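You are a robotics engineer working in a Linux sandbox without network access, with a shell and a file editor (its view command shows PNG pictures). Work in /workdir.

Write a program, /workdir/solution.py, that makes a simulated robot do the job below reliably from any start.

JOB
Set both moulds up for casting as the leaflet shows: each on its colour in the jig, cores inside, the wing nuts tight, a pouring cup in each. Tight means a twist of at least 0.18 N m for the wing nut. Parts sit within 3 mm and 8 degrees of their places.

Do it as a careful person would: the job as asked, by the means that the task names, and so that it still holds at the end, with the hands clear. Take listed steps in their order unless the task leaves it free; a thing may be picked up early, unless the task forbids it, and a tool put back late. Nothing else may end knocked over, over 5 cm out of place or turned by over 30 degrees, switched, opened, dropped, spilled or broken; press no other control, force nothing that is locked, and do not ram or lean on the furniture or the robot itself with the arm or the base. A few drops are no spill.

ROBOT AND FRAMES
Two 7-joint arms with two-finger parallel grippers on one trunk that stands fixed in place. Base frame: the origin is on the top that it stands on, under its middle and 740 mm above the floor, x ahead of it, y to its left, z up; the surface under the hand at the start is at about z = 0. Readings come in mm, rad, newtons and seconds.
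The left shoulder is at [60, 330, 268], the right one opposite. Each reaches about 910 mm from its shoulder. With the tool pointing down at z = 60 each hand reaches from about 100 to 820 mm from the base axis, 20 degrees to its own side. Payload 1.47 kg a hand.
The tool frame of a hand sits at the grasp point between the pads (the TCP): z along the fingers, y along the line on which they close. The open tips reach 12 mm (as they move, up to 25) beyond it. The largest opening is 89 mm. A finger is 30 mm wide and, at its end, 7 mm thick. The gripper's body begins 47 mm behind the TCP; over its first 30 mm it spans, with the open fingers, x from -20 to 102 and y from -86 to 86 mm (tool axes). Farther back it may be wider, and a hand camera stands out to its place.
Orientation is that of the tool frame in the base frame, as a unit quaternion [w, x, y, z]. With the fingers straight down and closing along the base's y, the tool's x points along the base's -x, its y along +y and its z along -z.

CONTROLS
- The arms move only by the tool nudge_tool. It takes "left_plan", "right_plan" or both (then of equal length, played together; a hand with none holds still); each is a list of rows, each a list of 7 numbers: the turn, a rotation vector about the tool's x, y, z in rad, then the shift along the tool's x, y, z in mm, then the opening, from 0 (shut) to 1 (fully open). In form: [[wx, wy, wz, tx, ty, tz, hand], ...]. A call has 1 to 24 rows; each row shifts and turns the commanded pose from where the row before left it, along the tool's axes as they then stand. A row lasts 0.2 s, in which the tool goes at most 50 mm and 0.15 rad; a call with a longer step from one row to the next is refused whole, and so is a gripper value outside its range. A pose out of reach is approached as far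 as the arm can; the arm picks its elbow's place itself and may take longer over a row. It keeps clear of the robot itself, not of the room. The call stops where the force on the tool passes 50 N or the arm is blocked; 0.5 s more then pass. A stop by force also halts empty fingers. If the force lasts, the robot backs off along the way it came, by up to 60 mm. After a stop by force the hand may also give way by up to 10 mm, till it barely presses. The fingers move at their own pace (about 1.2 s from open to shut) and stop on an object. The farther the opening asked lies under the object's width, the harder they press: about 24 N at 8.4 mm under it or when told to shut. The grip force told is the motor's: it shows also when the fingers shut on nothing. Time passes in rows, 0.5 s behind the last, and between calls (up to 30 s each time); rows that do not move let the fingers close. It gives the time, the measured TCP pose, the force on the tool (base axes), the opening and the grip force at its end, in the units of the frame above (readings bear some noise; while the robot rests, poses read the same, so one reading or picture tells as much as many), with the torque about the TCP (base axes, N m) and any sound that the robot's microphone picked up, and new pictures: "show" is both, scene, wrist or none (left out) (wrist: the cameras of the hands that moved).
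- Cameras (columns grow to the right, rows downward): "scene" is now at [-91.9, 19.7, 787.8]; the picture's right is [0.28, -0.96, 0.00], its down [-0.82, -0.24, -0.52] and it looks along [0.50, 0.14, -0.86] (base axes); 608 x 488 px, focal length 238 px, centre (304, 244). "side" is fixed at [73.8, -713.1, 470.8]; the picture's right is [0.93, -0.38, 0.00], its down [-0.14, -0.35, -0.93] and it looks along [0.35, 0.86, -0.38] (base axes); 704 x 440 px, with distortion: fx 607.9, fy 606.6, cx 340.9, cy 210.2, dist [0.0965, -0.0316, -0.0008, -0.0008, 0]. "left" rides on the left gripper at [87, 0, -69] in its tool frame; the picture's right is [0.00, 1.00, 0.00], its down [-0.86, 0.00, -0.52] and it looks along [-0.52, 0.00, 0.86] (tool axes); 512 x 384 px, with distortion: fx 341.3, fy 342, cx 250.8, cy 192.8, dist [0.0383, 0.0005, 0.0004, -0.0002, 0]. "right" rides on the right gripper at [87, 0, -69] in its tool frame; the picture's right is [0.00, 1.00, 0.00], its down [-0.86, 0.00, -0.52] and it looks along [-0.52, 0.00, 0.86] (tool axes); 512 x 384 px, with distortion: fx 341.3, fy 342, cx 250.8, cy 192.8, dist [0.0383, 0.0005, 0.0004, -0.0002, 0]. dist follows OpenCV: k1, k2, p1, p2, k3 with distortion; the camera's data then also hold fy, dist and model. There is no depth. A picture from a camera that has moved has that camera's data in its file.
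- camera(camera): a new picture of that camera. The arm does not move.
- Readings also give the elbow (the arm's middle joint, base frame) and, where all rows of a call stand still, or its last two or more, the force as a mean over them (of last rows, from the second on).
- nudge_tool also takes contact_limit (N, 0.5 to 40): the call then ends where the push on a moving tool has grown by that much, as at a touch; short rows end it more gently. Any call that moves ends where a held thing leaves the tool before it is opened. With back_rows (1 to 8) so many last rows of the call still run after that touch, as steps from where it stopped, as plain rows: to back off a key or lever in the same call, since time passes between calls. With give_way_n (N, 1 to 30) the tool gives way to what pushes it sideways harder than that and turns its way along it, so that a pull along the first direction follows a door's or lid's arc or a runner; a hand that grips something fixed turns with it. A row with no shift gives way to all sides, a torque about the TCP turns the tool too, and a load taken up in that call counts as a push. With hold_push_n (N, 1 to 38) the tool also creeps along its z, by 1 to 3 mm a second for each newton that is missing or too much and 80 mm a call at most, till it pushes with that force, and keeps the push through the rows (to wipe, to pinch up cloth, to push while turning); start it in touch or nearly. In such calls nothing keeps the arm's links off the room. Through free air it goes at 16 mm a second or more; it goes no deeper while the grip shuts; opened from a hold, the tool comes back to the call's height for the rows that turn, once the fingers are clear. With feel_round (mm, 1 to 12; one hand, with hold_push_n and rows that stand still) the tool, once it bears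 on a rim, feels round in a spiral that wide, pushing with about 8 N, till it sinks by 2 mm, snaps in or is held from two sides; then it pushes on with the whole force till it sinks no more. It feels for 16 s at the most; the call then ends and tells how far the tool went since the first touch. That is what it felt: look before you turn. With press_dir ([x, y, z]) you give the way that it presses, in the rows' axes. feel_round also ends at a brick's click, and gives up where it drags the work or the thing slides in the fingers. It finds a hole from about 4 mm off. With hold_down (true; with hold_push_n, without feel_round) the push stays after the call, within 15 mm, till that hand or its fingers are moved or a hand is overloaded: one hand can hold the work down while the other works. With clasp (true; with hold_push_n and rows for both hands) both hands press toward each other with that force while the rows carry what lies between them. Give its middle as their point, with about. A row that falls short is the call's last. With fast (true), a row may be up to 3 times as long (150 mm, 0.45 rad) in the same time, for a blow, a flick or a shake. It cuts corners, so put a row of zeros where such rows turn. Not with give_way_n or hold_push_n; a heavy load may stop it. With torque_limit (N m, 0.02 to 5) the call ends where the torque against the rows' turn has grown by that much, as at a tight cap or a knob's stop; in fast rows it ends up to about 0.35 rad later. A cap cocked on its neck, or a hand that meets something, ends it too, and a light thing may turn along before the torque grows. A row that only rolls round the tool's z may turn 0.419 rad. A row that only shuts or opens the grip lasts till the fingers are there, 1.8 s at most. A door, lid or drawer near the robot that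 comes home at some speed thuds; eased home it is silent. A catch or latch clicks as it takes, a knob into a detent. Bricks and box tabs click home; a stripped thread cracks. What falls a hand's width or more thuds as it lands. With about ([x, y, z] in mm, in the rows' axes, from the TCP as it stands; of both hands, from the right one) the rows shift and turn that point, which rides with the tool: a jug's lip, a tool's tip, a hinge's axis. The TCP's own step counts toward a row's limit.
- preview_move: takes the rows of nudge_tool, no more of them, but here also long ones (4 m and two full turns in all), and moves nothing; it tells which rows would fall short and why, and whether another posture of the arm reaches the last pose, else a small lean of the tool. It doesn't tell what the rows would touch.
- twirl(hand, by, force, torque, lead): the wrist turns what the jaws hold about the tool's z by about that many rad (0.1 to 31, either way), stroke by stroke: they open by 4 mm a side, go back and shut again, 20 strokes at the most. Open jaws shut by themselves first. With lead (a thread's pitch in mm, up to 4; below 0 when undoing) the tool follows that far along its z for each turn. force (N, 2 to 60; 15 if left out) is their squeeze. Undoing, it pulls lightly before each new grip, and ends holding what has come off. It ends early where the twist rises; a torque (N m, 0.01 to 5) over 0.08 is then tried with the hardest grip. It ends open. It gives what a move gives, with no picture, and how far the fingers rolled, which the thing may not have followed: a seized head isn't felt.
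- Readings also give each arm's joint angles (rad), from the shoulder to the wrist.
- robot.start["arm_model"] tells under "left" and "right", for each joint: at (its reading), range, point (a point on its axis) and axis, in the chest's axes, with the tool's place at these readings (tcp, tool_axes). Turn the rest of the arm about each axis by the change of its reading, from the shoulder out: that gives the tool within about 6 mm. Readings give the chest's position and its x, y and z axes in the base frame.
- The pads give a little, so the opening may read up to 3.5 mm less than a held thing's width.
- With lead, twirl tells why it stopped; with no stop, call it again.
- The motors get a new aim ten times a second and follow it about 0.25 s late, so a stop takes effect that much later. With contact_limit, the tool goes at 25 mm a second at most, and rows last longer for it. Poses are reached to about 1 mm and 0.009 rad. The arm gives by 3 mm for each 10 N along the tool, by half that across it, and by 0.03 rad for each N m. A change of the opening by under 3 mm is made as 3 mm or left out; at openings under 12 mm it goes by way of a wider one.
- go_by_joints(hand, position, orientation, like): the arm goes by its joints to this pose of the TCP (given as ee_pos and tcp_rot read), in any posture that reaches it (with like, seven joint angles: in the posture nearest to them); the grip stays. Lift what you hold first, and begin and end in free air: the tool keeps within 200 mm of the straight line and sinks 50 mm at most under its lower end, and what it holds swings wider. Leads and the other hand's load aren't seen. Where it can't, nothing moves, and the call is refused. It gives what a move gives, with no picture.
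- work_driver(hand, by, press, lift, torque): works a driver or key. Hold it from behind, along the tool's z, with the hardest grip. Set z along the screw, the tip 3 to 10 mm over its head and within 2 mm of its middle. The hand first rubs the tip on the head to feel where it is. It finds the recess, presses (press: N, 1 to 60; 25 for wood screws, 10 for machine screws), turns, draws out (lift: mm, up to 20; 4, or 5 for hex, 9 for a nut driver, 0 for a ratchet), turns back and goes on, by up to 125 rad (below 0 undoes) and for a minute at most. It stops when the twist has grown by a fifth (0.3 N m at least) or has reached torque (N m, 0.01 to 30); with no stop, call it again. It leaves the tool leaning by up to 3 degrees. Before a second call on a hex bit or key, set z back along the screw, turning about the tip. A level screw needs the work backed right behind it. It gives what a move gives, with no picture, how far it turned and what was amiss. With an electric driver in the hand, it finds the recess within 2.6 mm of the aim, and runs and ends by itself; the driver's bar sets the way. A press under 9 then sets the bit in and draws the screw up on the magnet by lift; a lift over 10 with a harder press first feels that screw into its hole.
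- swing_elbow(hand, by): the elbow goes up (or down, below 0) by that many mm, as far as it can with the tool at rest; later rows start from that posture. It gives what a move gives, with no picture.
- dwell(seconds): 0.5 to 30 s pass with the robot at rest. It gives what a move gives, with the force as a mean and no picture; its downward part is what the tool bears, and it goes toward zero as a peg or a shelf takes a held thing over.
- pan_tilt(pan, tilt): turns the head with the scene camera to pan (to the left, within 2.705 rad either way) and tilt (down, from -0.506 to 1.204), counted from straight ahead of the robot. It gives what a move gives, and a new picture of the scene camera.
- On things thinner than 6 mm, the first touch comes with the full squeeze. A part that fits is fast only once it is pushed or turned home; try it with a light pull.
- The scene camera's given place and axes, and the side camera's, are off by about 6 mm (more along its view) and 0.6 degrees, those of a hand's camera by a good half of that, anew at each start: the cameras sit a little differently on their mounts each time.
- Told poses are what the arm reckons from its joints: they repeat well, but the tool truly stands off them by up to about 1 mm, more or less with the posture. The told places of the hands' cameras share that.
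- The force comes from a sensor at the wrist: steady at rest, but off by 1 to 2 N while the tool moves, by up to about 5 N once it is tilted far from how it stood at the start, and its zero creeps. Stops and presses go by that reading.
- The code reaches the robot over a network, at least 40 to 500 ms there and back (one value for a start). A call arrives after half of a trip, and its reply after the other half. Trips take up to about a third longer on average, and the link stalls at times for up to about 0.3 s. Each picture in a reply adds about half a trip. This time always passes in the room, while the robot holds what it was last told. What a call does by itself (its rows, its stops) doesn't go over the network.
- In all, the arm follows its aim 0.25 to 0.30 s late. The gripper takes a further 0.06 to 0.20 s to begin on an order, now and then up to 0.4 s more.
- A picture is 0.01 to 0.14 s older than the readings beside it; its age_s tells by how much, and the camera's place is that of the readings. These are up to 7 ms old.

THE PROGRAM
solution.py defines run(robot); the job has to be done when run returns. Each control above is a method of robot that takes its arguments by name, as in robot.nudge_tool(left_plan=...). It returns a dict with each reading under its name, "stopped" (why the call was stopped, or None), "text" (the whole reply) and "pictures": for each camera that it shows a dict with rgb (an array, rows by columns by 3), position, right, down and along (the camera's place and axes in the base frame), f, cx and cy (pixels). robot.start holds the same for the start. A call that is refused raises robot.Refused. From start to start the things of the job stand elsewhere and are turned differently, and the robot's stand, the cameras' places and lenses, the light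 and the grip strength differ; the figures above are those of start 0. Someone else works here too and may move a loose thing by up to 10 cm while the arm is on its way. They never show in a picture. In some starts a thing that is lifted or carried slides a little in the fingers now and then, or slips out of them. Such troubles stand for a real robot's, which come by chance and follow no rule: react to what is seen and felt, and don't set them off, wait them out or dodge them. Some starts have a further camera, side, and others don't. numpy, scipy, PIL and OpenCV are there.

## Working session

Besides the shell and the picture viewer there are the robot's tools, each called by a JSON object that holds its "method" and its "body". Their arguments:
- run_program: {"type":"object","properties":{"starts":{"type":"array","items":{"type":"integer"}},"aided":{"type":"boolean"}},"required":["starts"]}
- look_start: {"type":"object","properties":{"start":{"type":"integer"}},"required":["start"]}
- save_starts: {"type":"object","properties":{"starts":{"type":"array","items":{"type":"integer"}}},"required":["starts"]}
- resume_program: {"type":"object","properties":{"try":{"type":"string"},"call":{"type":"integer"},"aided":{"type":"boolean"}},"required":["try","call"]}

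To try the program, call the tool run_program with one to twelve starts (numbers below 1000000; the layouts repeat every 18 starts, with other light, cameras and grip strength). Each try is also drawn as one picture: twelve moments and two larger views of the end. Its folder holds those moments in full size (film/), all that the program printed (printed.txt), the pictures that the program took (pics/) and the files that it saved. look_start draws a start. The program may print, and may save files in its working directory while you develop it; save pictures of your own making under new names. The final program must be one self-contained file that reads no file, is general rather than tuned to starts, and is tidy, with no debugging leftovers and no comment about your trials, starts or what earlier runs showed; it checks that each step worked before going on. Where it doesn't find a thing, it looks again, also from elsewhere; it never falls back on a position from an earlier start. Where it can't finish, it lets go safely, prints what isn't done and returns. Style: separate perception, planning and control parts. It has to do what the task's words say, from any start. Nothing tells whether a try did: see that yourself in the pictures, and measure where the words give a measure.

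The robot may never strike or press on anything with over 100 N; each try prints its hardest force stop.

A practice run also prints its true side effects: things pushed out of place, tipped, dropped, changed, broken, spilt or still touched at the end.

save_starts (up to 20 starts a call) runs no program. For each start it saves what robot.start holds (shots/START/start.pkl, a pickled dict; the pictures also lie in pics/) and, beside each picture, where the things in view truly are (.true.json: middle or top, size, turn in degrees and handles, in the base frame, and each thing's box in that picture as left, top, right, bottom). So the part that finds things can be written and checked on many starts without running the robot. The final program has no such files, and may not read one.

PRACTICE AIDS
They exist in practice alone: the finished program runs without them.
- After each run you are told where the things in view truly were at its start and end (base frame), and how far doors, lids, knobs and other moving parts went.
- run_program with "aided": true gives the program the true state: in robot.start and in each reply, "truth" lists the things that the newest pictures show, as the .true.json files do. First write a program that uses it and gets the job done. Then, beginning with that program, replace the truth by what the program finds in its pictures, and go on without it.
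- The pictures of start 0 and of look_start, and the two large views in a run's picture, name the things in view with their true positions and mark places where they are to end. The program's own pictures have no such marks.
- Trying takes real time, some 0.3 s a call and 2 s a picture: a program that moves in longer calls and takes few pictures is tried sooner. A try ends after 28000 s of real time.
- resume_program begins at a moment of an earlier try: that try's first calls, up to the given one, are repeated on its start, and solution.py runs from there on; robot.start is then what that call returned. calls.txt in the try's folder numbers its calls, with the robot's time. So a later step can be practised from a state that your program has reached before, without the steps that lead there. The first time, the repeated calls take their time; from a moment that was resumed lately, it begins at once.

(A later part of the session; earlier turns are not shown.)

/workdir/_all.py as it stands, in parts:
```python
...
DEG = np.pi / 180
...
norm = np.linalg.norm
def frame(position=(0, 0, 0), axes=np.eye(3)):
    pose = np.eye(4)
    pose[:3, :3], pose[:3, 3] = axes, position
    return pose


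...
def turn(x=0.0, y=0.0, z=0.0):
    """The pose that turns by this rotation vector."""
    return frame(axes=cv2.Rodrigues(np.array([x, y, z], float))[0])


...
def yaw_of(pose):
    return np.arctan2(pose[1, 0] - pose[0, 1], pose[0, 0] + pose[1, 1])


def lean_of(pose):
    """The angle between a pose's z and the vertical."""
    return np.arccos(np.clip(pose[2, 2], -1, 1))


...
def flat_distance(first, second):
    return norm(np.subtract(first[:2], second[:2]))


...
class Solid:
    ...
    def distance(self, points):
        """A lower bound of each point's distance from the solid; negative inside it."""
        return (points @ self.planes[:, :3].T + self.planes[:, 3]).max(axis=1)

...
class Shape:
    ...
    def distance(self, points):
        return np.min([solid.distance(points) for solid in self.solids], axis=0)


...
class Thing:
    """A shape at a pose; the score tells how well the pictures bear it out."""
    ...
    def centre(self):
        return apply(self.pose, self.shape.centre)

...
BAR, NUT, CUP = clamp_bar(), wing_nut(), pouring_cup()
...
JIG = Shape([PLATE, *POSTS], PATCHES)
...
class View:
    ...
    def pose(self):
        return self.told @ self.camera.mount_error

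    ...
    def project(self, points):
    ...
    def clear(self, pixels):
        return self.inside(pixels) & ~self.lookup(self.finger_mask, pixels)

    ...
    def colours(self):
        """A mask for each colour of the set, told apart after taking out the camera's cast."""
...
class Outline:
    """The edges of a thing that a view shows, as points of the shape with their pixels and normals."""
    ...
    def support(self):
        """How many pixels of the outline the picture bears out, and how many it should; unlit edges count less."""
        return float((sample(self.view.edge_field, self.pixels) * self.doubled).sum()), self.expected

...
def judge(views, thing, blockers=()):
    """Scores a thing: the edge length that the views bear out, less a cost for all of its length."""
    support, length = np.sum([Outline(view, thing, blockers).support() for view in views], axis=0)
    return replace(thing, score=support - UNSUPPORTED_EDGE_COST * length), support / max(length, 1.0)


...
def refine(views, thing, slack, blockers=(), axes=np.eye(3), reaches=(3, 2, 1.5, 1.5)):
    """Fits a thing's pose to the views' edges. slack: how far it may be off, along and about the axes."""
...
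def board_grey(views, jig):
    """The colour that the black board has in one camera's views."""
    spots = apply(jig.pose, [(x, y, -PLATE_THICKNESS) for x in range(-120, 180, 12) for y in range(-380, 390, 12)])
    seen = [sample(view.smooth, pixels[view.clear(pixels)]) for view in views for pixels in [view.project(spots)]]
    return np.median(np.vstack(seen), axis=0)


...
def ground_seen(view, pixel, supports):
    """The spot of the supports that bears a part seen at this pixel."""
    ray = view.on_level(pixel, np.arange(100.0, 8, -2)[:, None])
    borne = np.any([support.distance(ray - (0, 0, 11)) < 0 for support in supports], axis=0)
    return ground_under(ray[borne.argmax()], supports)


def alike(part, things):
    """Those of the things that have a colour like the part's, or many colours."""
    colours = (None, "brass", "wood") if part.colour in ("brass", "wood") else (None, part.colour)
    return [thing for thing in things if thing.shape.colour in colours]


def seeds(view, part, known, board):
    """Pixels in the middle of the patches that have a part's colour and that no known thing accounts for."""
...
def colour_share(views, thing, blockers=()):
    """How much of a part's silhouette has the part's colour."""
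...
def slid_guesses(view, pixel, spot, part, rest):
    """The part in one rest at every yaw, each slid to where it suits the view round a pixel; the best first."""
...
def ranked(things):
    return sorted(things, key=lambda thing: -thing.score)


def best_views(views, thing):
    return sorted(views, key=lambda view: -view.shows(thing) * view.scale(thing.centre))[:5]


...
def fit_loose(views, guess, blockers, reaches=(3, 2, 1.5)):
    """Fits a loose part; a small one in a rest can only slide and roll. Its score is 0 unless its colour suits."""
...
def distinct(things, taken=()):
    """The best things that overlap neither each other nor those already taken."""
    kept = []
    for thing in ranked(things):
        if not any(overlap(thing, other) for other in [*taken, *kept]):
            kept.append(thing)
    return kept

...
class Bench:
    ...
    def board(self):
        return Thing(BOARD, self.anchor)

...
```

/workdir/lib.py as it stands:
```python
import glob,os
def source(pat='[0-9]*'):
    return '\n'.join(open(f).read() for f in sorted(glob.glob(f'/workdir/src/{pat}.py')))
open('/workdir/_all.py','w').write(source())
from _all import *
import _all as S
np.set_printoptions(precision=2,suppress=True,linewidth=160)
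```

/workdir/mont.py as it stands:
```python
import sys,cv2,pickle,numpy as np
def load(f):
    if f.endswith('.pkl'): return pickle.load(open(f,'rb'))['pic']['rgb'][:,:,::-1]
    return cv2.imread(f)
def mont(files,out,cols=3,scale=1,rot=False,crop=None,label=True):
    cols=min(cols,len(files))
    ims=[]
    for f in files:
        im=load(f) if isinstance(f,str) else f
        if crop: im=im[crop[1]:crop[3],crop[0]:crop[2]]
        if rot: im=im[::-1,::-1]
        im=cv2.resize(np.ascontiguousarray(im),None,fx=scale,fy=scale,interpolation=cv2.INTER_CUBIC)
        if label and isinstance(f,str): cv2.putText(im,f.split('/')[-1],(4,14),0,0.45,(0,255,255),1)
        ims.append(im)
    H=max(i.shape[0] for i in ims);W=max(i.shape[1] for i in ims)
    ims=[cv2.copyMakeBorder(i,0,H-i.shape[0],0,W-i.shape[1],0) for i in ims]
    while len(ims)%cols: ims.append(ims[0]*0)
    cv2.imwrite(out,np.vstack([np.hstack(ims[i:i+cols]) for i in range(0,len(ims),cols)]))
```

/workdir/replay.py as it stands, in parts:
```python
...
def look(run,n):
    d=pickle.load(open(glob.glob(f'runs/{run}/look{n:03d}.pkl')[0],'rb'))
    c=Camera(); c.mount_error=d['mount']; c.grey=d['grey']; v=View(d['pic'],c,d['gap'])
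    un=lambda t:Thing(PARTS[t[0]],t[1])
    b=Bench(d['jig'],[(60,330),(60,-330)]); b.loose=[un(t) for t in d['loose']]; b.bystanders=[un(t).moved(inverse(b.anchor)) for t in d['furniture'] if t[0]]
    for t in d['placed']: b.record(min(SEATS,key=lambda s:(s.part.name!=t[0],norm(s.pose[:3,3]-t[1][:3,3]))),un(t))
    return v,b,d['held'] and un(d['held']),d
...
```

```bash
cd /workdir && nproc && ls runs/046_start78 | grep -v look | head; cat > t_nut4.py <<'E'
from replay import *
import sys,json,os
from multiprocessing import Pool
S.LOG=lambda *a:None
def job(run):
    try:
        _,b,_,d=look(run,27)
        out=[]
        for ns in ((1,8,9,10,11,12,13),(14,21,22,23,24,25,26)):
            views=[look(run,n)[0] for n in ns]
            for w in views: w.camera=views[-1].camera
            views[0].camera.grey=board_grey(views,Thing(JIG,b.anchor))
            known=[*b.set_up,*b.furniture,*[t for t in b.loose if t.shape is not NUT]]
            tried=[]
            starts=[(v,p) for v in views for p in seeds(v,NUT,known,b.board)]
            G=[]
            for v,p in sorted(starts,key=lambda s:norm(s[1]-s[0].middle)):
                spot=ground_seen(v,p,b.supports)
                if sum(norm(spot-o)<0.6*NUT.radius+5 for o in tried)<2 and b.board.distance(spot[None])[0]<170:
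                    tried.append(spot)
                    for rest in NUT.rests:
                        for g in slid_guesses(v,p,spot,NUT,rest)[:2]:
                            if g.score>-5:
                                vs=best_views(views,g); f=fit_loose(vs,g,known)
                                if f.score!=0 and f.score>-40:
                                    sup=np.sum([Outline(w,f,known).support() for w in vs],axis=0)
                                    G.append((f,g.score,sup))
            keep=distinct([g[0] for g in G],alike(NUT,known))
            for f,r,sup in G:
                if any(f is k for k in keep): out.append((*f.centre[:2].round().astype(int).tolist(),round(lean_of(f.pose)/DEG),round(f.score),round(r),round(sup[0]/max(1,sup[1]),2),round(sup[1])))
        return run,sorted(out,key=lambda o:-o[3])
    except Exception as e: return run,repr(e)
runs=sys.argv[1:]
with Pool(4) as P:
    for run,out in P.imap(job,runs): print(run,out if isinstance(out,str) else [tuple(map(float,o)) if 0 else tuple(float(x) if i==5 else int(x) for i,x in enumerate(o)) for o in out[:7]],flush=True)
E
time OMP_NUM_THREADS=1 python -W ignore t_nut4.py 050_start104 042_start86 046_start78 038_start66 042_start73 038_start58 031_start49 046_start82
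```

```text
2
calls.txt
film
film.png
log.txt
pics
printed.txt
solution.py
state1018.pkl
state1101.pkl
state1129.pkl
050_start104 [(429, -238, 0, 115, 26, 0.42, 666), (410, -284, 95, 31, 17, 0.35, 310), (315, -233, 122, 10, 4, 0.37, 87), (409, 330, 95, 9, 18, 0.31, 155), (194, 315, 0, 8, 9, 0.27, 331), (441, 115, 94, 7, 15, 0.27, 327), (433, -71, 96, 7, 14, 0.28, 233)]
042_start86 [(428, -237, 0, 114, 28, 0.42, 673), (398, -282, 122, 25, 8, 0.34, 295), (409, -283, 97, 24, 19, 0.32, 327), (195, 316, 0, 20, 10, 0.31, 330), (457, 56, 97, 14, 9, 0.38, 111), (410, 332, 96, 3, 33, 0.27, 167), (194, 313, 0, 1, 3, 0.26, 58)]
046_start78 [(435, -258, 0, 176, 25, 0.51, 690), (399, -286, 118, 37, 12, 0.38, 284), (457, -32, 97, 15, 8, 0.5, 58), (218, -158, 121, 14, 15, 0.36, 123), (430, 59, 99, 12, 4, 0.29, 298), (309, 276, 122, 9, 9, 0.37, 71), (457, 113, 97, 9, 5, 0.28, 272)]
038_start66 [(387, 56, 0, 120, 11, 0.43, 658), (387, 57, 0, 100, 16, 0.49, 412), (199, 548, 0, 33, 14, 0.35, 337), (431, 309, 97, 33, 10, 0.4, 229), (399, -85, 97, 21, 11, 0.32, 313), (432, 249, 97, 16, 10, 0.38, 131), (201, 541, 122, 7, 11, 0.34, 80)]
042_start73 [(203, -447, 97, 101, 11, 0.43, 547), (350, -337, 117, 43, 11, 0.4, 282), (349, 275, 121, 36, 12, 0.44, 184), (361, -333, 97, 21, 16, 0.32, 293), (382, -104, 97, 15, 1, 0.4, 101), (382, -73, 97, 14, 8, 0.37, 116), (145, 266, 0, 8, 1, 0.27, 330)]
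038_start58 [(284, -355, 0, 118, 18, 0.46, 553), (400, -280, 95, 45, 22, 0.41, 277), (409, 330, 98, 33, 10, 0.42, 195), (194, 370, 0, 28, 5, 0.34, 323), (398, 327, 122, 14, 4, 0.34, 149), (239, 158, 97, 7, 4, 0.4, 51), (289, -345, 97, -1, 0, 0.23, 66)]
031_start49 [(390, -238, 0, 111, 18, 0.46, 536), (399, -183, 118, 45, 10, 0.4, 295), (233, 474, 0, 44, 9, 0.39, 318), (467, 134, 96, 41, 10, 0.44, 214), (471, 69, 97, 28, 11, 0.44, 146), (239, -15, 97, 11, 7, 0.45, 57), (301, -26, 97, 9, -1, 0.32, 129)]
046_start82 [(285, 301, 0, 77, 10, 0.4, 516), (353, -361, 0, 57, 2, 0.36, 527), (473, 98, 97, 50, 12, 0.54, 175), (286, 302, 0, 45, 34, 0.52, 166), (398, -288, 121, 22, 8, 0.32, 301), (204, 172, 122, 10, 18, 0.45, 48), (409, -281, 98, 1, 23, 0.25, 362)]
real	1m17.657s
user	2m30.359s
sys	0m0.803s
```

```bash
cd /workdir && sed -i 's/for rest in NUT.rests:/for rest in NUT.rests[:1]:/; s/if g.score>-5:/if g.score>-15:/; s/Pool(4)/Pool(2)/' t_nut4.py && time OMP_NUM_THREADS=1 python -W ignore t_nut4.py 050_start104 042_start86 046_start78 038_start66 042_start73 038_start58 031_start49 046_start82 046_start79 046_start80 042_start75 042_start77 040_start63 040_start64 040_start67 040_start69 040_start70 038_start71 038_start54 050_start101
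```

```text
050_start104 [(429, -238, 0, 115, 26, 0.42, 666), (194, 315, 0, 8, 9, 0.27, 331), (427, -238, 0, 6, 8, 0.55, 19), (197, 315, 0, 2, 4, 0.29, 59), (331, -245, 0, -16, 9, 0.1, 109), (271, -148, 0, -21, 12, 0.05, 107), (284, -167, 0, -27, 5, 0.1, 175)]
042_start86 [(428, -237, 0, 114, 28, 0.42, 673), (195, 316, 0, 20, 10, 0.31, 330), (194, 313, 0, 1, 3, 0.26, 58), (236, 240, 0, -1, 2, 0.22, 33), (593, 585, 0, -20, 12, 0.14, 184), (409, 339, 0, -28, -2, 0.12, 211)]
046_start78 [(435, -258, 0, 176, 25, 0.51, 690), (350, -175, 0, 0, 7, 0.25, 46), (233, -314, 0, -1, -1, -0.16, 3), (326, -287, 0, -2, -2, 0.16, 25), (292, -172, 0, -6, 4, 0.13, 52), (215, -155, 0, -6, -7, 0.21, 139), (247, 310, 0, -14, -8, 0.01, 57)]
038_start66 [(387, 56, 0, 120, 11, 0.43, 658), (387, 57, 0, 100, 16, 0.49, 412), (199, 548, 0, 33, 14, 0.35, 337), (401, -80, 0, 5, 4, 0.39, 35), (199, 546, 0, 5, 5, 0.35, 49), (37, 428, 0, 2, -1, 0.3, 39)]
042_start73 [(145, 266, 0, 8, 1, 0.27, 330), (143, 264, 0, -2, 3, 0.15, 25), (-18, -337, 0, -10, 2, 0.13, 83)]
038_start58 [(284, -355, 0, 118, 18, 0.46, 553), (194, 370, 0, 28, 5, 0.34, 323), (284, -339, 0, -3, 2, 0.2, 59), (593, 583, 0, -20, 12, 0.16, 221), (240, 153, 0, -21, 9, 0.04, 101), (411, 332, 0, -25, 12, 0.07, 135)]
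031_start49 [(390, -238, 0, 111, 18, 0.46, 536), (233, 474, 0, 44, 9, 0.39, 318), (399, -178, 0, 2, 9, 0.42, 13), (238, 311, 0, -5, 5, 0.21, 106), (245, 373, 0, -8, 2, 0.06, 44), (319, -122, 0, -14, 6, 0.14, 132), (241, 382, 0, -17, 0, 0.1, 120)]
046_start82 [(285, 301, 0, 77, 10, 0.4, 516), (353, -361, 0, 57, 2, 0.36, 527), (286, 302, 0, 45, 34, 0.52, 166), (267, 173, 0, -9, -3, 0.19, 143), (303, -139, 0, -16, -9, 0.06, 87), (594, 584, 0, -20, 9, 0.12, 156), (359, 168, 0, -34, 17, 0.06, 182)]
046_start79 [(371, -408, 0, 124, 15, 0.47, 567), (235, 314, 0, 101, 13, 0.42, 598), (-16, -338, 0, -9, 5, 0.15, 91), (178, 222, 0, -11, 2, 0.03, 50), (533, 485, 0, -19, 4, 0.18, 258), (206, -249, 0, -20, -4, 0.11, 140), (191, -163, 0, -22, 5, 0.02, 95)]
046_start80 [(478, -99, 0, 125, 21, 0.44, 676), (285, 466, 0, 89, 11, 0.43, 492), (479, -100, 0, 27, 17, 0.47, 120), (399, -170, 0, 2, 3, 0.37, 20), (232, 39, 0, -36, 5, 0.02, 154), (592, 683, 0, -39, 8, 0.11, 268)]
042_start75 [(372, -248, 0, 125, 23, 0.49, 526), (289, 438, 0, 92, 17, 0.45, 468), (399, -173, 0, 2, 9, 0.32, 23), (416, 409, 0, 0, 0, 0.26, 12), (281, 431, 0, -3, -1, 0.18, 41), (459, 89, 0, -40, 13, 0.12, 316)]
042_start77 [(410, -295, 0, 105, 14, 0.41, 655), (285, 414, 0, 102, 21, 0.45, 510)]
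040_start63 [(456, -314, 0, 127, 18, 0.43, 690), (285, 364, 0, 89, 11, 0.43, 504), (592, 582, 0, -21, 14, 0.16, 231), (229, -61, 0, -22, 0, 0.09, 139), (284, -142, 0, -23, -9, 0.04, 106), (346, 168, 0, -34, 14, 0.06, 178)]
040_start64 [(353, -361, 0, 138, 17, 0.52, 518), (285, 301, 0, 109, 11, 0.46, 518), (284, 302, 0, 56, 32, 0.6, 163), (258, 171, 0, -5, -1, 0.21, 105), (238, 169, 0, -12, -12, 0.09, 75), (275, -197, 0, -15, 3, 0.12, 116), (282, -140, 0, -20, -9, 0.03, 91)]
040_start67 [(390, -238, 0, 131, 16, 0.5, 530), (235, 475, 0, 61, 9, 0.47, 281), (401, -178, 0, 0, 5, 0.25, 46), (417, 398, 0, -6, -2, 0.15, 55), (311, 311, 0, -8, 4, 0.06, 44), (317, 372, 0, -11, 7, 0.02, 49), (205, 473, 0, -32, -2, 0.12, 241)]
040_start69 [(452, -388, 0, 185, 16, 0.52, 686), (284, 191, 0, 144, 10, 0.47, 642), (286, 191, 0, 49, 23, 0.57, 154), (452, -388, 0, 1, 0, 0.32, 19)]
040_start70 [(444, -81, 0, 157, 14, 0.49, 662), (270, 400, 0, 100, 20, 0.46, 474), (445, -82, 0, 72, 20, 0.51, 273), (269, 401, 0, 50, 27, 0.58, 153), (398, -171, 0, 0, 6, 0.25, 23), (280, 416, 0, -9, 1, 0.15, 85), (317, -130, 0, -11, 2, 0.05, 56)]
038_start71 [(285, -266, 0, 117, 18, 0.45, 580), (181, 414, 0, 82, 19, 0.46, 385), (-21, 308, 0, -14, 6, 0.11, 101), (-27, 339, 0, -19, 2, 0.12, 146), (198, 257, 0, -28, 3, 0.02, 122), (529, 633, 0, -37, 14, 0.11, 261)]
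038_start54 [(395, -108, 0, 140, 17, 0.48, 601), (284, 464, 0, 76, 13, 0.41, 489), (394, -109, 0, 28, 22, 0.42, 163), (397, -182, 0, 7, 8, 0.69, 15), (412, 404, 0, -2, -2, 0.11, 17), (415, 387, 0, -21, -2, 0.08, 124), (592, 680, 0, -36, 7, 0.12, 273)]
050_start101 [(460, -378, 0, 152, 16, 0.47, 682), (286, 265, 0, 105, 18, 0.42, 632), (460, -378, 0, 10, 12, 0.62, 26), (286, 265, 0, 9, 11, 0.45, 45), (313, 79, 0, -19, -2, 0.11, 140), (256, 74, 0, -26, 0, 0.12, 203), (229, 211, 0, -31, -1, 0.12, 227)]
real	0m52.407s
user	1m39.515s
sys	0m0.566s
```

```bash
cd /workdir && cat > t_nut.py <<'E'
from replay import *
import sys
S.LOG=lambda *a:None
rows=[]
for run,P in (('046_start78',(207,342,19)),('042_start73',(145,266,19)),('038_start66',(199,548,19))):
    P=np.array(P,float)
    _,b,_,d=look(run,27)
    views=[look(run,n)[0] for n in (1,8,9,10,11,12,13)]
    for w in views: w.camera=views[-1].camera
    views[0].camera.grey=board_grey(views,Thing(JIG,b.anchor))
    known=[*b.set_up,*b.furniture,*[t for t in b.loose if t.shape is not NUT]]
    ims=[]
    for w in views:
        if w.clear(w.project(P[None]))[0]:
            x,y=np.ravel(w.project(P)).astype(int)
            im=w.rgb[...,::-1].copy()
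            for p in seeds(w,NUT,known,b.board): im[int(round(p[1])),int(round(p[0]))]=(0,0,255)
            im=cv2.copyMakeBorder(im,30,30,30,30,0)[y:y+60,x:x+60]
            m=cv2.copyMakeBorder((w.colours['grey']*255).astype(np.uint8),30,30,30,30,0)[y:y+60,x:x+60]
            ims+= [cv2.resize(im,None,fx=4,fy=4,interpolation=0),cv2.resize(np.dstack([m]*3),None,fx=4,fy=4,interpolation=0)]
    ims=(ims+[np.zeros((240,240,3),np.uint8)]*6)[:6]
    rows.append(np.hstack(ims))
cv2.imwrite('m1.png',np.vstack(rows))
E
rm -f m1.png; python -W ignore t_nut.py
```

```text
(no output)
```

View /workdir/m1.png

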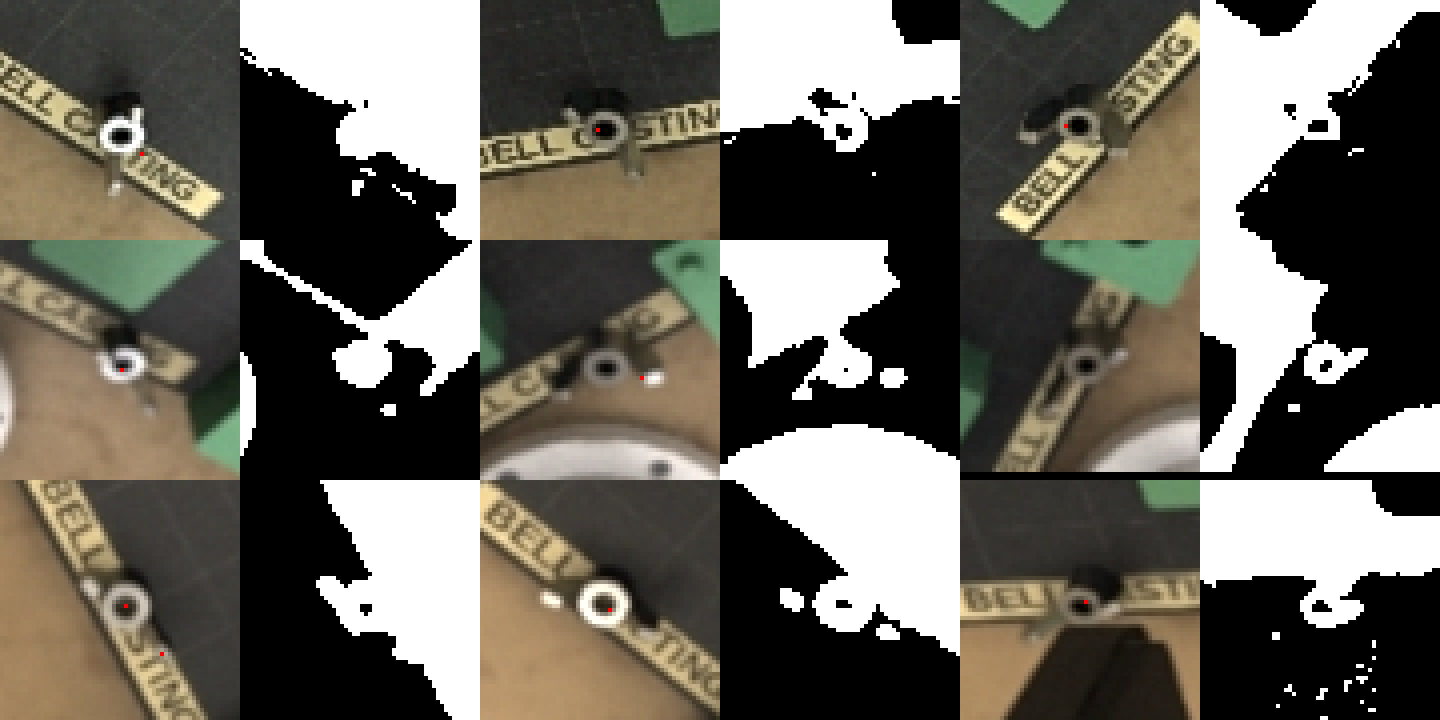

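```bash
cd /workdir && cat > t_nut.py <<'E'
from replay import *
import sys
S.LOG=lambda *a:None
for run,P in (('046_start78',(207,342,19)),('042_start73',(145,266,19)),('038_start66',(199,548,19)),('050_start104',(194,315,19))):
    P=np.array(P,float)
    _,b,_,d=look(run,27)
    views=[look(run,n)[0] for n in (1,8,9,10,11,12,13)]
    for w in views: w.camera=views[-1].camera
    views[0].camera.grey=board_grey(views,Thing(JIG,b.anchor))
    known=[*b.set_up,*b.furniture,*[t for t in b.loose if t.shape is not NUT]]
    print(run)
    for i,w in enumerate(views):
        for p in seeds(w,NUT,known,b.board):
            spot=ground_seen(w,p,b.supports)
            if flat_distance(spot,P)<30:
                print(' view',i,'seed off',(spot-P)[:2].round(),'mid',round(norm(p-w.middle)))
                for rest in NUT.rests:
                    o=[]
                    for g in slid_guesses(w,p,spot,NUT,rest)[:2]:
                        vs=best_views(views,g); f=refine(vs,g,(8,8,0.2,0.005,0.005,0.2),known,reaches=(3,2,1.5))
                        o.append(f"off {flat_distance(g.centre,P):.0f} yaw {yaw_of(g.pose)/DEG%180:.0f} rough {g.score:.0f} fit {f.score:.0f} ratio {judge(vs,f,known)[1]:.2f} col {colour_share(vs,f,known):.2f}")
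                    print('    ',round(lean_of(rest)/DEG),' | '.join(o))
E
python -W ignore t_nut.py
```

```text
046_start78
 view 4 seed off [ -5. -12.] mid 115
     0 off 3 yaw 107 rough 7 fit -35 ratio 0.15 col 0.52 | off 3 yaw 94 rough 7 fit -31 ratio 0.16 col 0.49
     97 off 26 yaw 67 rough 2 fit -54 ratio 0.09 col 0.29 | off 15 yaw 156 rough 2 fit -53 ratio 0.08 col 0.43
     122 off 3 yaw 134 rough 6 fit -43 ratio 0.10 col 0.53 | off 7 yaw 175 rough 5 fit -35 ratio 0.12 col 0.45
 view 5 seed off [-0.  2.] mid 66
     0 off 1 yaw 27 rough 4 fit -23 ratio 0.18 col 0.59 | off 1 yaw 13 rough 1 fit -30 ratio 0.16 col 0.60
     97 off 12 yaw 62 rough 4 fit -48 ratio 0.10 col 0.28 | off 12 yaw 48 rough 3 fit -44 ratio 0.11 col 0.27
     122 off 4 yaw 54 rough 7 fit -42 ratio 0.11 col 0.56 | off 9 yaw 35 rough 7 fit -29 ratio 0.14 col 0.55
 view 6 seed off [5. 4.] mid 176
     0 off 2 yaw 13 rough 8 fit -34 ratio 0.15 col 0.65 | off 2 yaw 27 rough 8 fit -30 ratio 0.16 col 0.66
     97 off 15 yaw 62 rough 2 fit -39 ratio 0.13 col 0.80 | off 13 yaw 21 rough 2 fit -66 ratio 0.04 col 0.45
     122 off 9 yaw 21 rough 3 fit -41 ratio 0.10 col 0.57 | off 21 yaw 81 rough 3 fit -55 ratio 0.07 col 0.80
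042_start73
 view 4 seed off [-3. -2.] mid 121
     0 off 2 yaw 134 rough 1 fit -54 ratio 0.08 col 0.48 | off 0 yaw 67 rough 1 fit 8 ratio 0.27 col 0.55
     97 off 28 yaw 48 rough 4 fit -56 ratio 0.05 col 0.09 | off 14 yaw 88 rough 3 fit -60 ratio 0.06 col 0.56
     122 off 5 yaw 102 rough 7 fit -41 ratio 0.09 col 0.42 | off 6 yaw 88 rough 6 fit -50 ratio 0.06 col 0.46
 view 5 seed off [-19.  -3.] mid 70
     0 off 8 yaw 67 rough 8 fit -44 ratio 0.11 col 0.43 | off 8 yaw 54 rough 7 fit -54 ratio 0.08 col 0.42
     97 off 20 yaw 75 rough 7 fit -48 ratio 0.09 col 0.26 | off 22 yaw 62 rough 5 fit -37 ratio 0.13 col 0.24
     122 off 15 yaw 62 rough 9 fit -28 ratio 0.14 col 0.39 | off 17 yaw 75 rough 5 fit -37 ratio 0.10 col 0.37
038_start66
 view 4 seed off [-0.  0.] mid 125
     0 off 1 yaw 107 rough 15 fit 31 ratio 0.34 col 0.69 | off 1 yaw 121 rough 14 fit 33 ratio 0.35 col 0.69
     97 off 6 yaw 67 rough 7 fit -47 ratio 0.12 col 0.58 | off 13 yaw 107 rough 5 fit -35 ratio 0.13 col 0.17
     122 off 8 yaw 0 rough 6 fit -27 ratio 0.16 col 0.74 | off 9 yaw 156 rough 4 fit 5 ratio 0.27 col 0.59
 view 4 seed off [  4. -20.] mid 138
     0 off 29 yaw 107 rough 7 fit -39 ratio 0.13 col 0.14 | off 22 yaw 67 rough 5 fit -41 ratio 0.12 col 0.28
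     97 off 7 yaw 67 rough 6 fit -54 ratio 0.10 col 0.55 | off 32 yaw 75 rough 5 fit -47 ratio 0.10 col 0.08
     122 off 8 yaw 0 rough 5 fit -27 ratio 0.16 col 0.74 | off 9 yaw 169 rough 4 fit -18 ratio 0.18 col 0.70
 view 5 seed off [-0. -2.] mid 57
     0 off 1 yaw 94 rough 13 fit 14 ratio 0.29 col 0.60 | off 1 yaw 107 rough 12 fit 32 ratio 0.34 col 0.69
     97 off 9 yaw 54 rough 4 fit -42 ratio 0.11 col 0.24 | off 5 yaw 67 rough 3 fit -49 ratio 0.12 col 0.66
     122 off 8 yaw 115 rough 16 fit 12 ratio 0.30 col 0.50 | off 8 yaw 102 rough 15 fit 4 ratio 0.27 col 0.51
 view 6 seed off [ 1. -3.] mid 179
     0 off 10 yaw 40 rough 3 fit -110 ratio -0.03 col 0.72 | off 1 yaw 54 rough 2 fit 25 ratio 0.33 col 0.57
     97 off 17 yaw 142 rough 5 fit -52 ratio 0.05 col 0.26 | off 14 yaw 75 rough 5 fit -57 ratio 0.04 col 0.29
     122 off 13 yaw 67 rough 6 fit -45 ratio 0.09 col 0.13 | off 20 yaw 115 rough 4 fit -50 ratio 0.04 col 0.20
050_start104
 view 4 seed off [-2. -6.] mid 129
     0 off 1 yaw 107 rough 10 fit -4 ratio 0.24 col 0.47 | off 1 yaw 121 rough 9 fit 8 ratio 0.27 col 0.53
     97 off 12 yaw 142 rough 7 fit -52 ratio 0.08 col 0.30 | off 12 yaw 129 rough 6 fit -38 ratio 0.13 col 0.26
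     122 off 7 yaw 142 rough 11 fit -30 ratio 0.14 col 0.42 | off 8 yaw 129 rough 9 fit -24 ratio 0.16 col 0.37
 view 6 seed off [ 7. -4.] mid 156
     0 off 13 yaw 67 rough 5 fit -57 ratio 0.07 col 0.37 | off 12 yaw 54 rough 4 fit -60 ratio 0.07 col 0.43
     97 off 15 yaw 102 rough 3 fit -42 ratio 0.12 col 0.55 | off 20 yaw 8 rough 2 fit -53 ratio 0.08 col 0.42
     122 off 13 yaw 94 rough 3 fit -20 ratio 0.18 col 0.33 | off 12 yaw 81 rough 0 fit -23 ratio 0.17 col 0.34
```

```bash
cd /workdir && cp -r src src_bak7 && cat > t_nut5.py <<'E'
from replay import *
import sys,json,os
from multiprocessing import Pool
S.LOG=lambda *a:None
def upright(views,view,pixel,spot,blockers):
    gs=slid_guesses(view,pixel,spot,NUT,frame())
    g=gs[0]
    if g.score<=-5: return []
    near=best_views(views,g)
    g=refine(near,g,(3,3,0.2,0.005,0.005,0.01),blockers,reaches=(2,1.5))
    turned=[replace(g,pose=g.pose@turn(z=yaw*DEG)) for yaw in range(0,180,12)]
    turned=ranked(judge(near,t)[0] for t in turned)[:2]
    out=[]
    for t in turned:
        f=fit_loose(near,t,blockers)
        if f.score!=0:
            sup=np.sum([Outline(w,f,blockers).support() for w in near],axis=0)
            out.append((replace(f,score=sup[0]-0.15*sup[1]),sup))
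    return out
def job(run):
        _,b,_,d=look(run,27)
        out=[]
        for ns in ((1,8,9,10,11,12,13),(14,21,22,23,24,25,26)):
            views=[look(run,n)[0] for n in ns]
            for w in views: w.camera=views[-1].camera
            views[0].camera.grey=board_grey(views,Thing(JIG,b.anchor))
            known=[*b.set_up,*b.furniture,*[t for t in b.loose if t.shape is not NUT]]
            tried=[]
            starts=[(v,p) for v in views for p in seeds(v,NUT,known,b.board)]
            G=[]
            for v,p in sorted(starts,key=lambda s:norm(s[1]-s[0].middle)):
                spot=ground_seen(v,p,b.supports)
                if sum(norm(spot-o)<0.6*NUT.radius+5 for o in tried)<2 and b.board.distance(spot[None])[0]<170:
                    tried.append(spot)
                    G+=upright(views,v,p,spot,known)
            keep=distinct([g[0] for g in G],alike(NUT,known))
            for f,sup in G:
                if any(f is k for k in keep): out.append((*f.centre[:2].round().astype(int).tolist(),int(f.score),float(round(sup[0]/max(1,sup[1]),2)),int(sup[1])))
        return run,sorted(out,key=lambda o:-o[2])
runs=sys.argv[1:]
with Pool(2) as P:
    for run,out in P.imap(job,runs): print(run,out[:6],flush=True)
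E
time OMP_NUM_THREADS=1 python -W ignore t_nut5.py 050_start104 042_start86 046_start78 038_start66 042_start73 038_start58 031_start49 046_start82 046_start79 046_start80 042_start75 042_start77 040_start63 040_start64 040_start67 040_start69 040_start70 038_start71 038_start54 050_start101
```

```text
050_start104 [(429, -238, 184, 0.43, 665), (194, 315, 50, 0.3, 326), (427, -238, 8, 0.55, 20), (197, 314, 8, 0.29, 58), (334, -246, -5, 0.11, 123), (592, 583, -5, 0.13, 244)]
042_start86 [(428, -237, 180, 0.42, 673), (195, 316, 52, 0.31, 330), (194, 313, 6, 0.25, 58), (236, 240, 2, 0.22, 33), (592, 586, 1, 0.16, 181), (415, 334, -2, 0.14, 218)]
046_start78 [(435, -258, 246, 0.51, 689), (206, 342, 10, 0.18, 332), (503, 192, 7, 0.17, 435), (349, -175, 6, 0.29, 46), (195, 147, 0, 0.15, 215), (326, -288, 0, 0.13, 17)]
038_start66 [(387, 56, 185, 0.43, 657), (387, 57, 140, 0.49, 411), (199, 548, 65, 0.34, 336), (199, 546, 10, 0.36, 48), (401, -80, 8, 0.37, 37), (37, 425, 6, 0.29, 44)]
042_start73 [(145, 266, 39, 0.27, 326), (128, -336, 3, 0.34, 16), (-19, -338, 1, 0.16, 84), (143, 265, 0, 0.14, 21), (265, -284, -1, 0.15, 261), (345, 283, -4, 0.13, 301)]
038_start58 [(284, -355, 173, 0.46, 552), (194, 370, 60, 0.34, 323), (593, 583, 1, 0.16, 220), (284, -339, 0, 0.17, 60), (237, 152, -5, 0.09, 92), (393, -280, -11, 0.11, 289)]
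031_start49 [(390, -238, 163, 0.46, 535), (233, 474, 75, 0.39, 317), (238, 313, 4, 0.2, 97), (399, -178, 3, 0.42, 13), (317, -122, 1, 0.16, 111), (283, 302, -3, 0.06, 40)]
046_start82 [(285, 301, 128, 0.4, 515), (353, -362, 109, 0.36, 526), (286, 302, 61, 0.52, 165), (266, 173, 3, 0.18, 125), (268, -63, 0, 0.15, 250), (195, 150, -13, 0.1, 283)]
046_start79 [(371, -408, 181, 0.47, 566), (235, 314, 159, 0.42, 597), (533, 485, 6, 0.17, 257), (362, -325, 1, 0.16, 338), (-17, -338, 0, 0.16, 92), (196, -157, -5, 0.13, 246)]
046_start80 [(478, -99, 192, 0.44, 675), (285, 466, 138, 0.43, 494), (479, -100, 38, 0.47, 119), (399, -170, 4, 0.34, 25), (413, -175, -3, 0.14, 349), (592, 683, -12, 0.1, 269)]
042_start75 [(372, -248, 177, 0.49, 526), (289, 438, 139, 0.45, 468), (399, -173, 5, 0.37, 24), (282, 430, 2, 0.22, 35), (416, 409, 1, 0.26, 12), (428, 118, -5, 0.13, 348)]
042_start77 [(410, -295, 170, 0.41, 654), (285, 414, 152, 0.45, 509), (274, -86, -12, 0.11, 292), (456, 265, -17, 0.11, 458), (406, -243, -23, 0.06, 258), (411, 370, -32, 0.02, 250)]
040_start63 [(456, -314, 196, 0.44, 690), (285, 364, 140, 0.43, 503), (593, 582, 0, 0.15, 234), (349, 169, -5, 0.11, 168), (228, -61, -6, 0.1, 131), (450, 289, -15, 0.11, 405)]
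040_start64 [(353, -361, 189, 0.52, 518), (285, 301, 161, 0.46, 518), (284, 302, 72, 0.59, 163), (258, 171, 5, 0.21, 97), (275, -197, -3, 0.12, 122), (196, 156, -6, 0.12, 238)]
040_start67 [(390, -238, 183, 0.5, 529), (234, 475, 88, 0.47, 281), (401, -177, 6, 0.27, 52), (417, 398, 0, 0.15, 53), (310, 310, -4, 0.05, 43), (317, 373, -6, 0.01, 47)]
040_start69 [(452, -388, 254, 0.52, 685), (284, 191, 208, 0.48, 642), (286, 191, 63, 0.56, 153), (451, -388, 2, 0.43, 8), (494, -142, -6, 0.13, 380), (395, 233, -12, 0.11, 298)]
040_start70 [(444, -81, 222, 0.49, 661), (270, 400, 148, 0.46, 474), (445, -82, 99, 0.51, 272), (269, 401, 65, 0.58, 152), (398, -171, 2, 0.28, 22), (280, 416, 0, 0.14, 89)]
038_start71 [(285, -266, 177, 0.46, 579), (181, 414, 120, 0.46, 385), (259, 353, 5, 0.18, 170), (-20, 310, -2, 0.12, 100), (-25, 339, -7, 0.1, 140), (519, -206, -8, 0.12, 285)]
038_start54 [(395, -108, 200, 0.48, 600), (284, 464, 125, 0.41, 488), (394, -109, 44, 0.42, 162), (403, -177, 1, 0.23, 12), (376, 171, -5, 0.14, 417), (416, 386, -6, 0.08, 100)]
050_start101 [(460, -378, 220, 0.47, 682), (286, 265, 169, 0.42, 632), (286, 265, 14, 0.46, 46), (460, -378, 13, 0.68, 25), (312, 79, -6, 0.1, 133), (229, 209, -7, 0.12, 239)]
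real	1m15.933s
user	2m26.307s
sys	0m0.397s
```

```bash
cd /workdir && cat > t_nut6.py <<'E'
from replay import *
import sys,json,os
from multiprocessing import Pool
S.LOG=lambda *a:None
E_=NUT.edges
TOP=E_[(np.maximum(E_.face_a[:,2],E_.face_b[:,2])>0.8)&(abs(E_.points[:,2]-11.6)<0.3)]
def top(near,f,bl): return np.sum([Outline(w,f,bl,TOP).support() for w in near],axis=0)
def upright(views,view,pixel,spot,blockers):
    gs=slid_guesses(view,pixel,spot,NUT,frame())
    g=gs[0]
    if g.score<=-5: return []
    near=best_views(views,g)
    g=refine(near,g,(3,3,0.2,0.005,0.005,0.01),blockers,reaches=(2,1.5))
    turned=[replace(g,pose=g.pose@turn(z=yaw*DEG)) for yaw in range(0,180,12)]
    turned=ranked(judge(near,t)[0] for t in turned)[:2]
    out=[]
    for t in turned:
        f=fit_loose(near,t,blockers)
        if f.score!=0:
            sup=top(near,f,blockers)
            out.append((replace(f,score=sup[0]-0.25*sup[1]),sup,f.score))
    return out
def job(run):
        _,b,_,d=look(run,27)
        out=[]
        for ns in ((1,8,9,10,11,12,13),(14,21,22,23,24,25,26)):
            views=[look(run,n)[0] for n in ns]
            for w in views: w.camera=views[-1].camera
            views[0].camera.grey=board_grey(views,Thing(JIG,b.anchor))
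            known=[*b.set_up,*b.furniture,*[t for t in b.loose if t.shape is not NUT]]
            tried=[]
            starts=[(v,p) for v in views for p in seeds(v,NUT,known,b.board)]
            G=[]
            for v,p in sorted(starts,key=lambda s:norm(s[1]-s[0].middle)):
                spot=ground_seen(v,p,b.supports)
                if sum(norm(spot-o)<0.6*NUT.radius+5 for o in tried)<2 and b.board.distance(spot[None])[0]<170:
                    tried.append(spot)
                    G+=upright(views,v,p,spot,known)
            keep=distinct([g[0] for g in G],alike(NUT,known))
            for f,sup,s0 in G:
                if any(f is k for k in keep): out.append((*f.centre[:2].round().astype(int).tolist(),int(f.score),float(round(sup[0]/max(1,sup[1]),2)),int(s0)))
        return run,sorted(out,key=lambda o:-o[2])
runs=sys.argv[1:]
with Pool(2) as P:
    for run,out in P.imap(job,runs): print(run,out[:5],flush=True)
E
time OMP_NUM_THREADS=1 python -W ignore t_nut6.py 050_start104 042_start86 046_start78 038_start66 042_start73 038_start58 031_start49 046_start82 046_start79 042_start77 040_start63 040_start67 038_start71 050_start101
```

```text
050_start104 [(429, -238, 101, 0.58, 115), (194, 315, 16, 0.37, 17), (381, -298, 7, 0.39, -48), (398, -5, 5, 0.31, -60), (409, -294, 2, 0.53, -43)]
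042_start86 [(428, -237, 98, 0.57, 91), (195, 316, 18, 0.38, 19), (413, 335, 3, 0.52, -30), (396, -277, 3, 0.52, -46), (236, 240, 1, 0.45, -1)]
046_start78 [(435, -258, 133, 0.67, 176), (206, 342, 8, 0.31, -23), (503, 192, 3, 0.29, -36), (443, 201, 3, 0.29, -68), (314, 270, 2, 0.37, -26)]
038_start66 [(387, 56, 112, 0.62, 119), (387, 57, 76, 0.62, 99), (199, 548, 38, 0.52, 30), (490, 413, 11, 0.38, -58), (397, -94, 8, 0.51, -40)]
042_start73 [(145, 266, 18, 0.39, 6), (346, 283, 3, 0.44, -44), (143, 265, 1, 0.51, -2), (360, 281, 0, 0.0, -65), (128, -336, 0, 0.0, 1)]
038_start58 [(284, -355, 81, 0.58, 118), (194, 370, 23, 0.41, 28), (410, 332, 0, 0.0, -32), (398, 323, 0, 0.0, -47), (314, 234, 0, 0.25, -56)]
031_start49 [(390, -238, 94, 0.63, 64), (233, 474, 35, 0.51, 44), (397, -194, 10, 0.57, -36), (238, 312, 2, 0.38, -7), (410, 417, 0, 0.0, -56)]
046_start82 [(353, -362, 65, 0.52, 53), (285, 301, 59, 0.52, 77), (286, 302, 27, 0.63, 33), (404, 325, 0, 0.0, -59), (280, -345, 0, 0.0, -54)]
046_start79 [(371, -408, 101, 0.65, 124), (235, 314, 65, 0.5, 94), (383, 125, 8, 0.36, -54), (360, -325, 7, 0.42, -44), (189, -163, 0, 0.0, -20)]
042_start77 [(410, -295, 90, 0.55, 105), (285, 414, 72, 0.57, 101), (456, 265, 14, 0.44, -63), (411, 381, 0, 0.0, -62), (398, 370, 0, 0.0, -59)]
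040_start63 [(456, -314, 106, 0.59, 77), (285, 364, 64, 0.54, 89), (450, 289, 15, 0.44, -61), (349, 169, 6, 0.46, -22), (401, -276, 5, 0.5, -48)]
040_start67 [(390, -238, 106, 0.68, 130), (234, 475, 42, 0.61, 60), (360, 315, 7, 0.31, -60), (405, 425, 0, 0.0, -58), (398, -178, 0, 0.56, -5)]
038_start71 [(285, -266, 89, 0.59, 119), (181, 414, 54, 0.59, 82), (308, 275, 14, 0.44, -47), (351, -244, 3, 0.45, -57), (264, 354, 2, 0.36, -28)]
050_start101 [(460, -378, 106, 0.58, 152), (286, 265, 71, 0.51, 104), (450, 83, 18, 0.47, -60), (460, -378, 4, 0.7, 10), (286, 265, 4, 0.66, 9)]
real	0m52.405s
user	1m42.649s
sys	0m0.320s
```

```bash
cd /workdir && for r in 050_start104 042_start86 046_start78 038_start66 043_start73 042_start73 038_start58 031_start49 040_start67 038_start71; do echo $r; grep -a "confirm wing" runs/$r/log.txt | head -6 | sed 's/  confirm wing nut//; s/moved \[[^]]*\]//' | cut -c1-90; done 2>&1 | head -70; grep -n "def lean_of" -A3 src/10_geometry.py; grep -n "UNSUPPORTED_EDGE_COST" src/*
```

```text
050_start104
 [ 428.62 -237.46   19.5 ]  lean 0 ratio 0.61 col 0.88 95
 [ 428.71 -237.37   19.49]  lean 0 ratio 0.57 col 0.83 201
 [195.03 316.06  19.5 ]  lean 0 ratio 0.57 col 0.58 88
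 [195.05 316.08  19.5 ]  lean 0 ratio 0.58 col 0.36 192
042_start86
 [ 427.87 -237.85   19.5 ]  lean 0 ratio 0.63 col 0.96 100
 [ 427.79 -237.82   19.48]  lean 0 ratio 0.6 col 0.93 218
 [327.41  84.87  83.33]  lean 0 ratio 0.62 col 0.34 99
 [327.42  84.94  83.33]  lean 0 ratio 0.62 col 0.31 229
 [ 265.64 -180.08   19.5 ]  lean 0 ratio 0.64 col 0.96 112
 [ 265.69 -180.17   19.51]  lean 0 ratio 0.51 col 0.94 200
046_start78
 [ 434.9  -257.32   19.5 ]  lean 0 ratio 0.64 col 0.96 114
 [ 434.76 -257.4    19.53]  lean 0 ratio 0.55 col 0.98 223
 [ 445.41 -200.12   19.5 ]  lean 0 ratio 0.68 col 0.92 123
 [ 445.39 -200.11   19.49]  lean 0 ratio 0.61 col 0.85 247
 [205.97 339.22  19.5 ]  lean 0 ratio 0.48 col 0.71 62
 [206.1  339.4   19.48]  lean 0 ratio 0.48 col 0.67 139
038_start66
 [386.11  56.56  19.5 ]  lean 0 ratio 0.62 col 0.92 97
 [386.23  56.57  19.49]  lean 0 ratio 0.6 col 0.77 211
 [198.71 547.8   19.5 ]  lean 0 ratio 0.59 col 0.72 94
 [198.74 547.78  19.5 ]  lean 0 ratio 0.55 col 0.39 197
043_start73
 [ 203.31 -446.77    7.57]  lean 97 ratio 0.6 col 0.8 88
 [ 203.33 -446.79    7.56]  lean 97 ratio 0.52 col 0.88 177
 [ 394.02 -156.08   19.5 ]  lean 0 ratio 0.61 col 0.98 95
 [ 393.94 -156.13   19.49]  lean 0 ratio 0.58 col 0.94 197
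 [ 353.57 -332.61   21.16]  lean 83 ratio 0.3 col 0.13 9
 [ 355.58 -340.83   23.02]  lean 83 ratio 0.35 col 0.14 6
042_start73
038_start58
 [ 284.25 -355.03   19.5 ]  lean 0 ratio 0.69 col 0.94 126
 [ 284.14 -355.2    19.48]  lean 0 ratio 0.6 col 0.81 224
 [192.69 370.51  19.5 ]  lean 0 ratio 0.44 col 0.53 50
 [193.96 369.96  19.5 ]  lean 0 ratio 0.47 col 0.56 55
 [193.97 370.06  19.5 ]  lean 0 ratio 0.41 col 0.52 99
 [295.05 279.82  17.49]  lean 128 ratio 0.75 col 0.6 108
031_start49
040_start67
 [234.07 475.15  19.5 ]  lean 0 ratio 0.62 col 0.95 98
 [234.16 474.97  19.5 ]  lean 0 ratio 0.53 col 0.85 185
 [ 389.93 -237.94   19.5 ]  lean 0 ratio 0.66 col 0.94 108
 [ 389.9  -237.97   19.5 ]  lean 0 ratio 0.63 col 0.88 230
038_start71
 [ 285.29 -265.95   19.5 ]  lean 0 ratio 0.67 col 1.0 111
 [ 285.27 -266.     19.51]  lean 0 ratio 0.6 col 1.0 222
 [180.95 413.71  19.5 ]  lean 0 ratio 0.62 col 0.84 114
 [181.03 413.42  19.42]  lean 0 ratio 0.51 col 0.78 205
 [393.31 271.13  19.5 ]  lean 0 ratio 0.63 col 0.92 114
 [393.28 271.26  19.52]  lean 0 ratio 0.54 col 0.91 220
34:def lean_of(pose):
35-    """The angle between a pose's z and the vertical."""
36-    return np.arccos(np.clip(pose[2, 2], -1, 1))
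37-
src/30_vision.py:6:UNSUPPORTED_EDGE_COST = 0.25
src/30_vision.py:193:        return support - 0.5 * UNSUPPORTED_EDGE_COST * self.expected
src/30_vision.py:204:        return np.array(offset) - reach, best - 0.5 * UNSUPPORTED_EDGE_COST * self.expected
src/30_vision.py:227:    return replace(thing, score=support - UNSUPPORTED_EDGE_COST * length), support / max(length, 1.0)
src/38_bench.py:36:        scores.append((support - UNSUPPORTED_EDGE_COST * own.lengths)[differs].sum())
```

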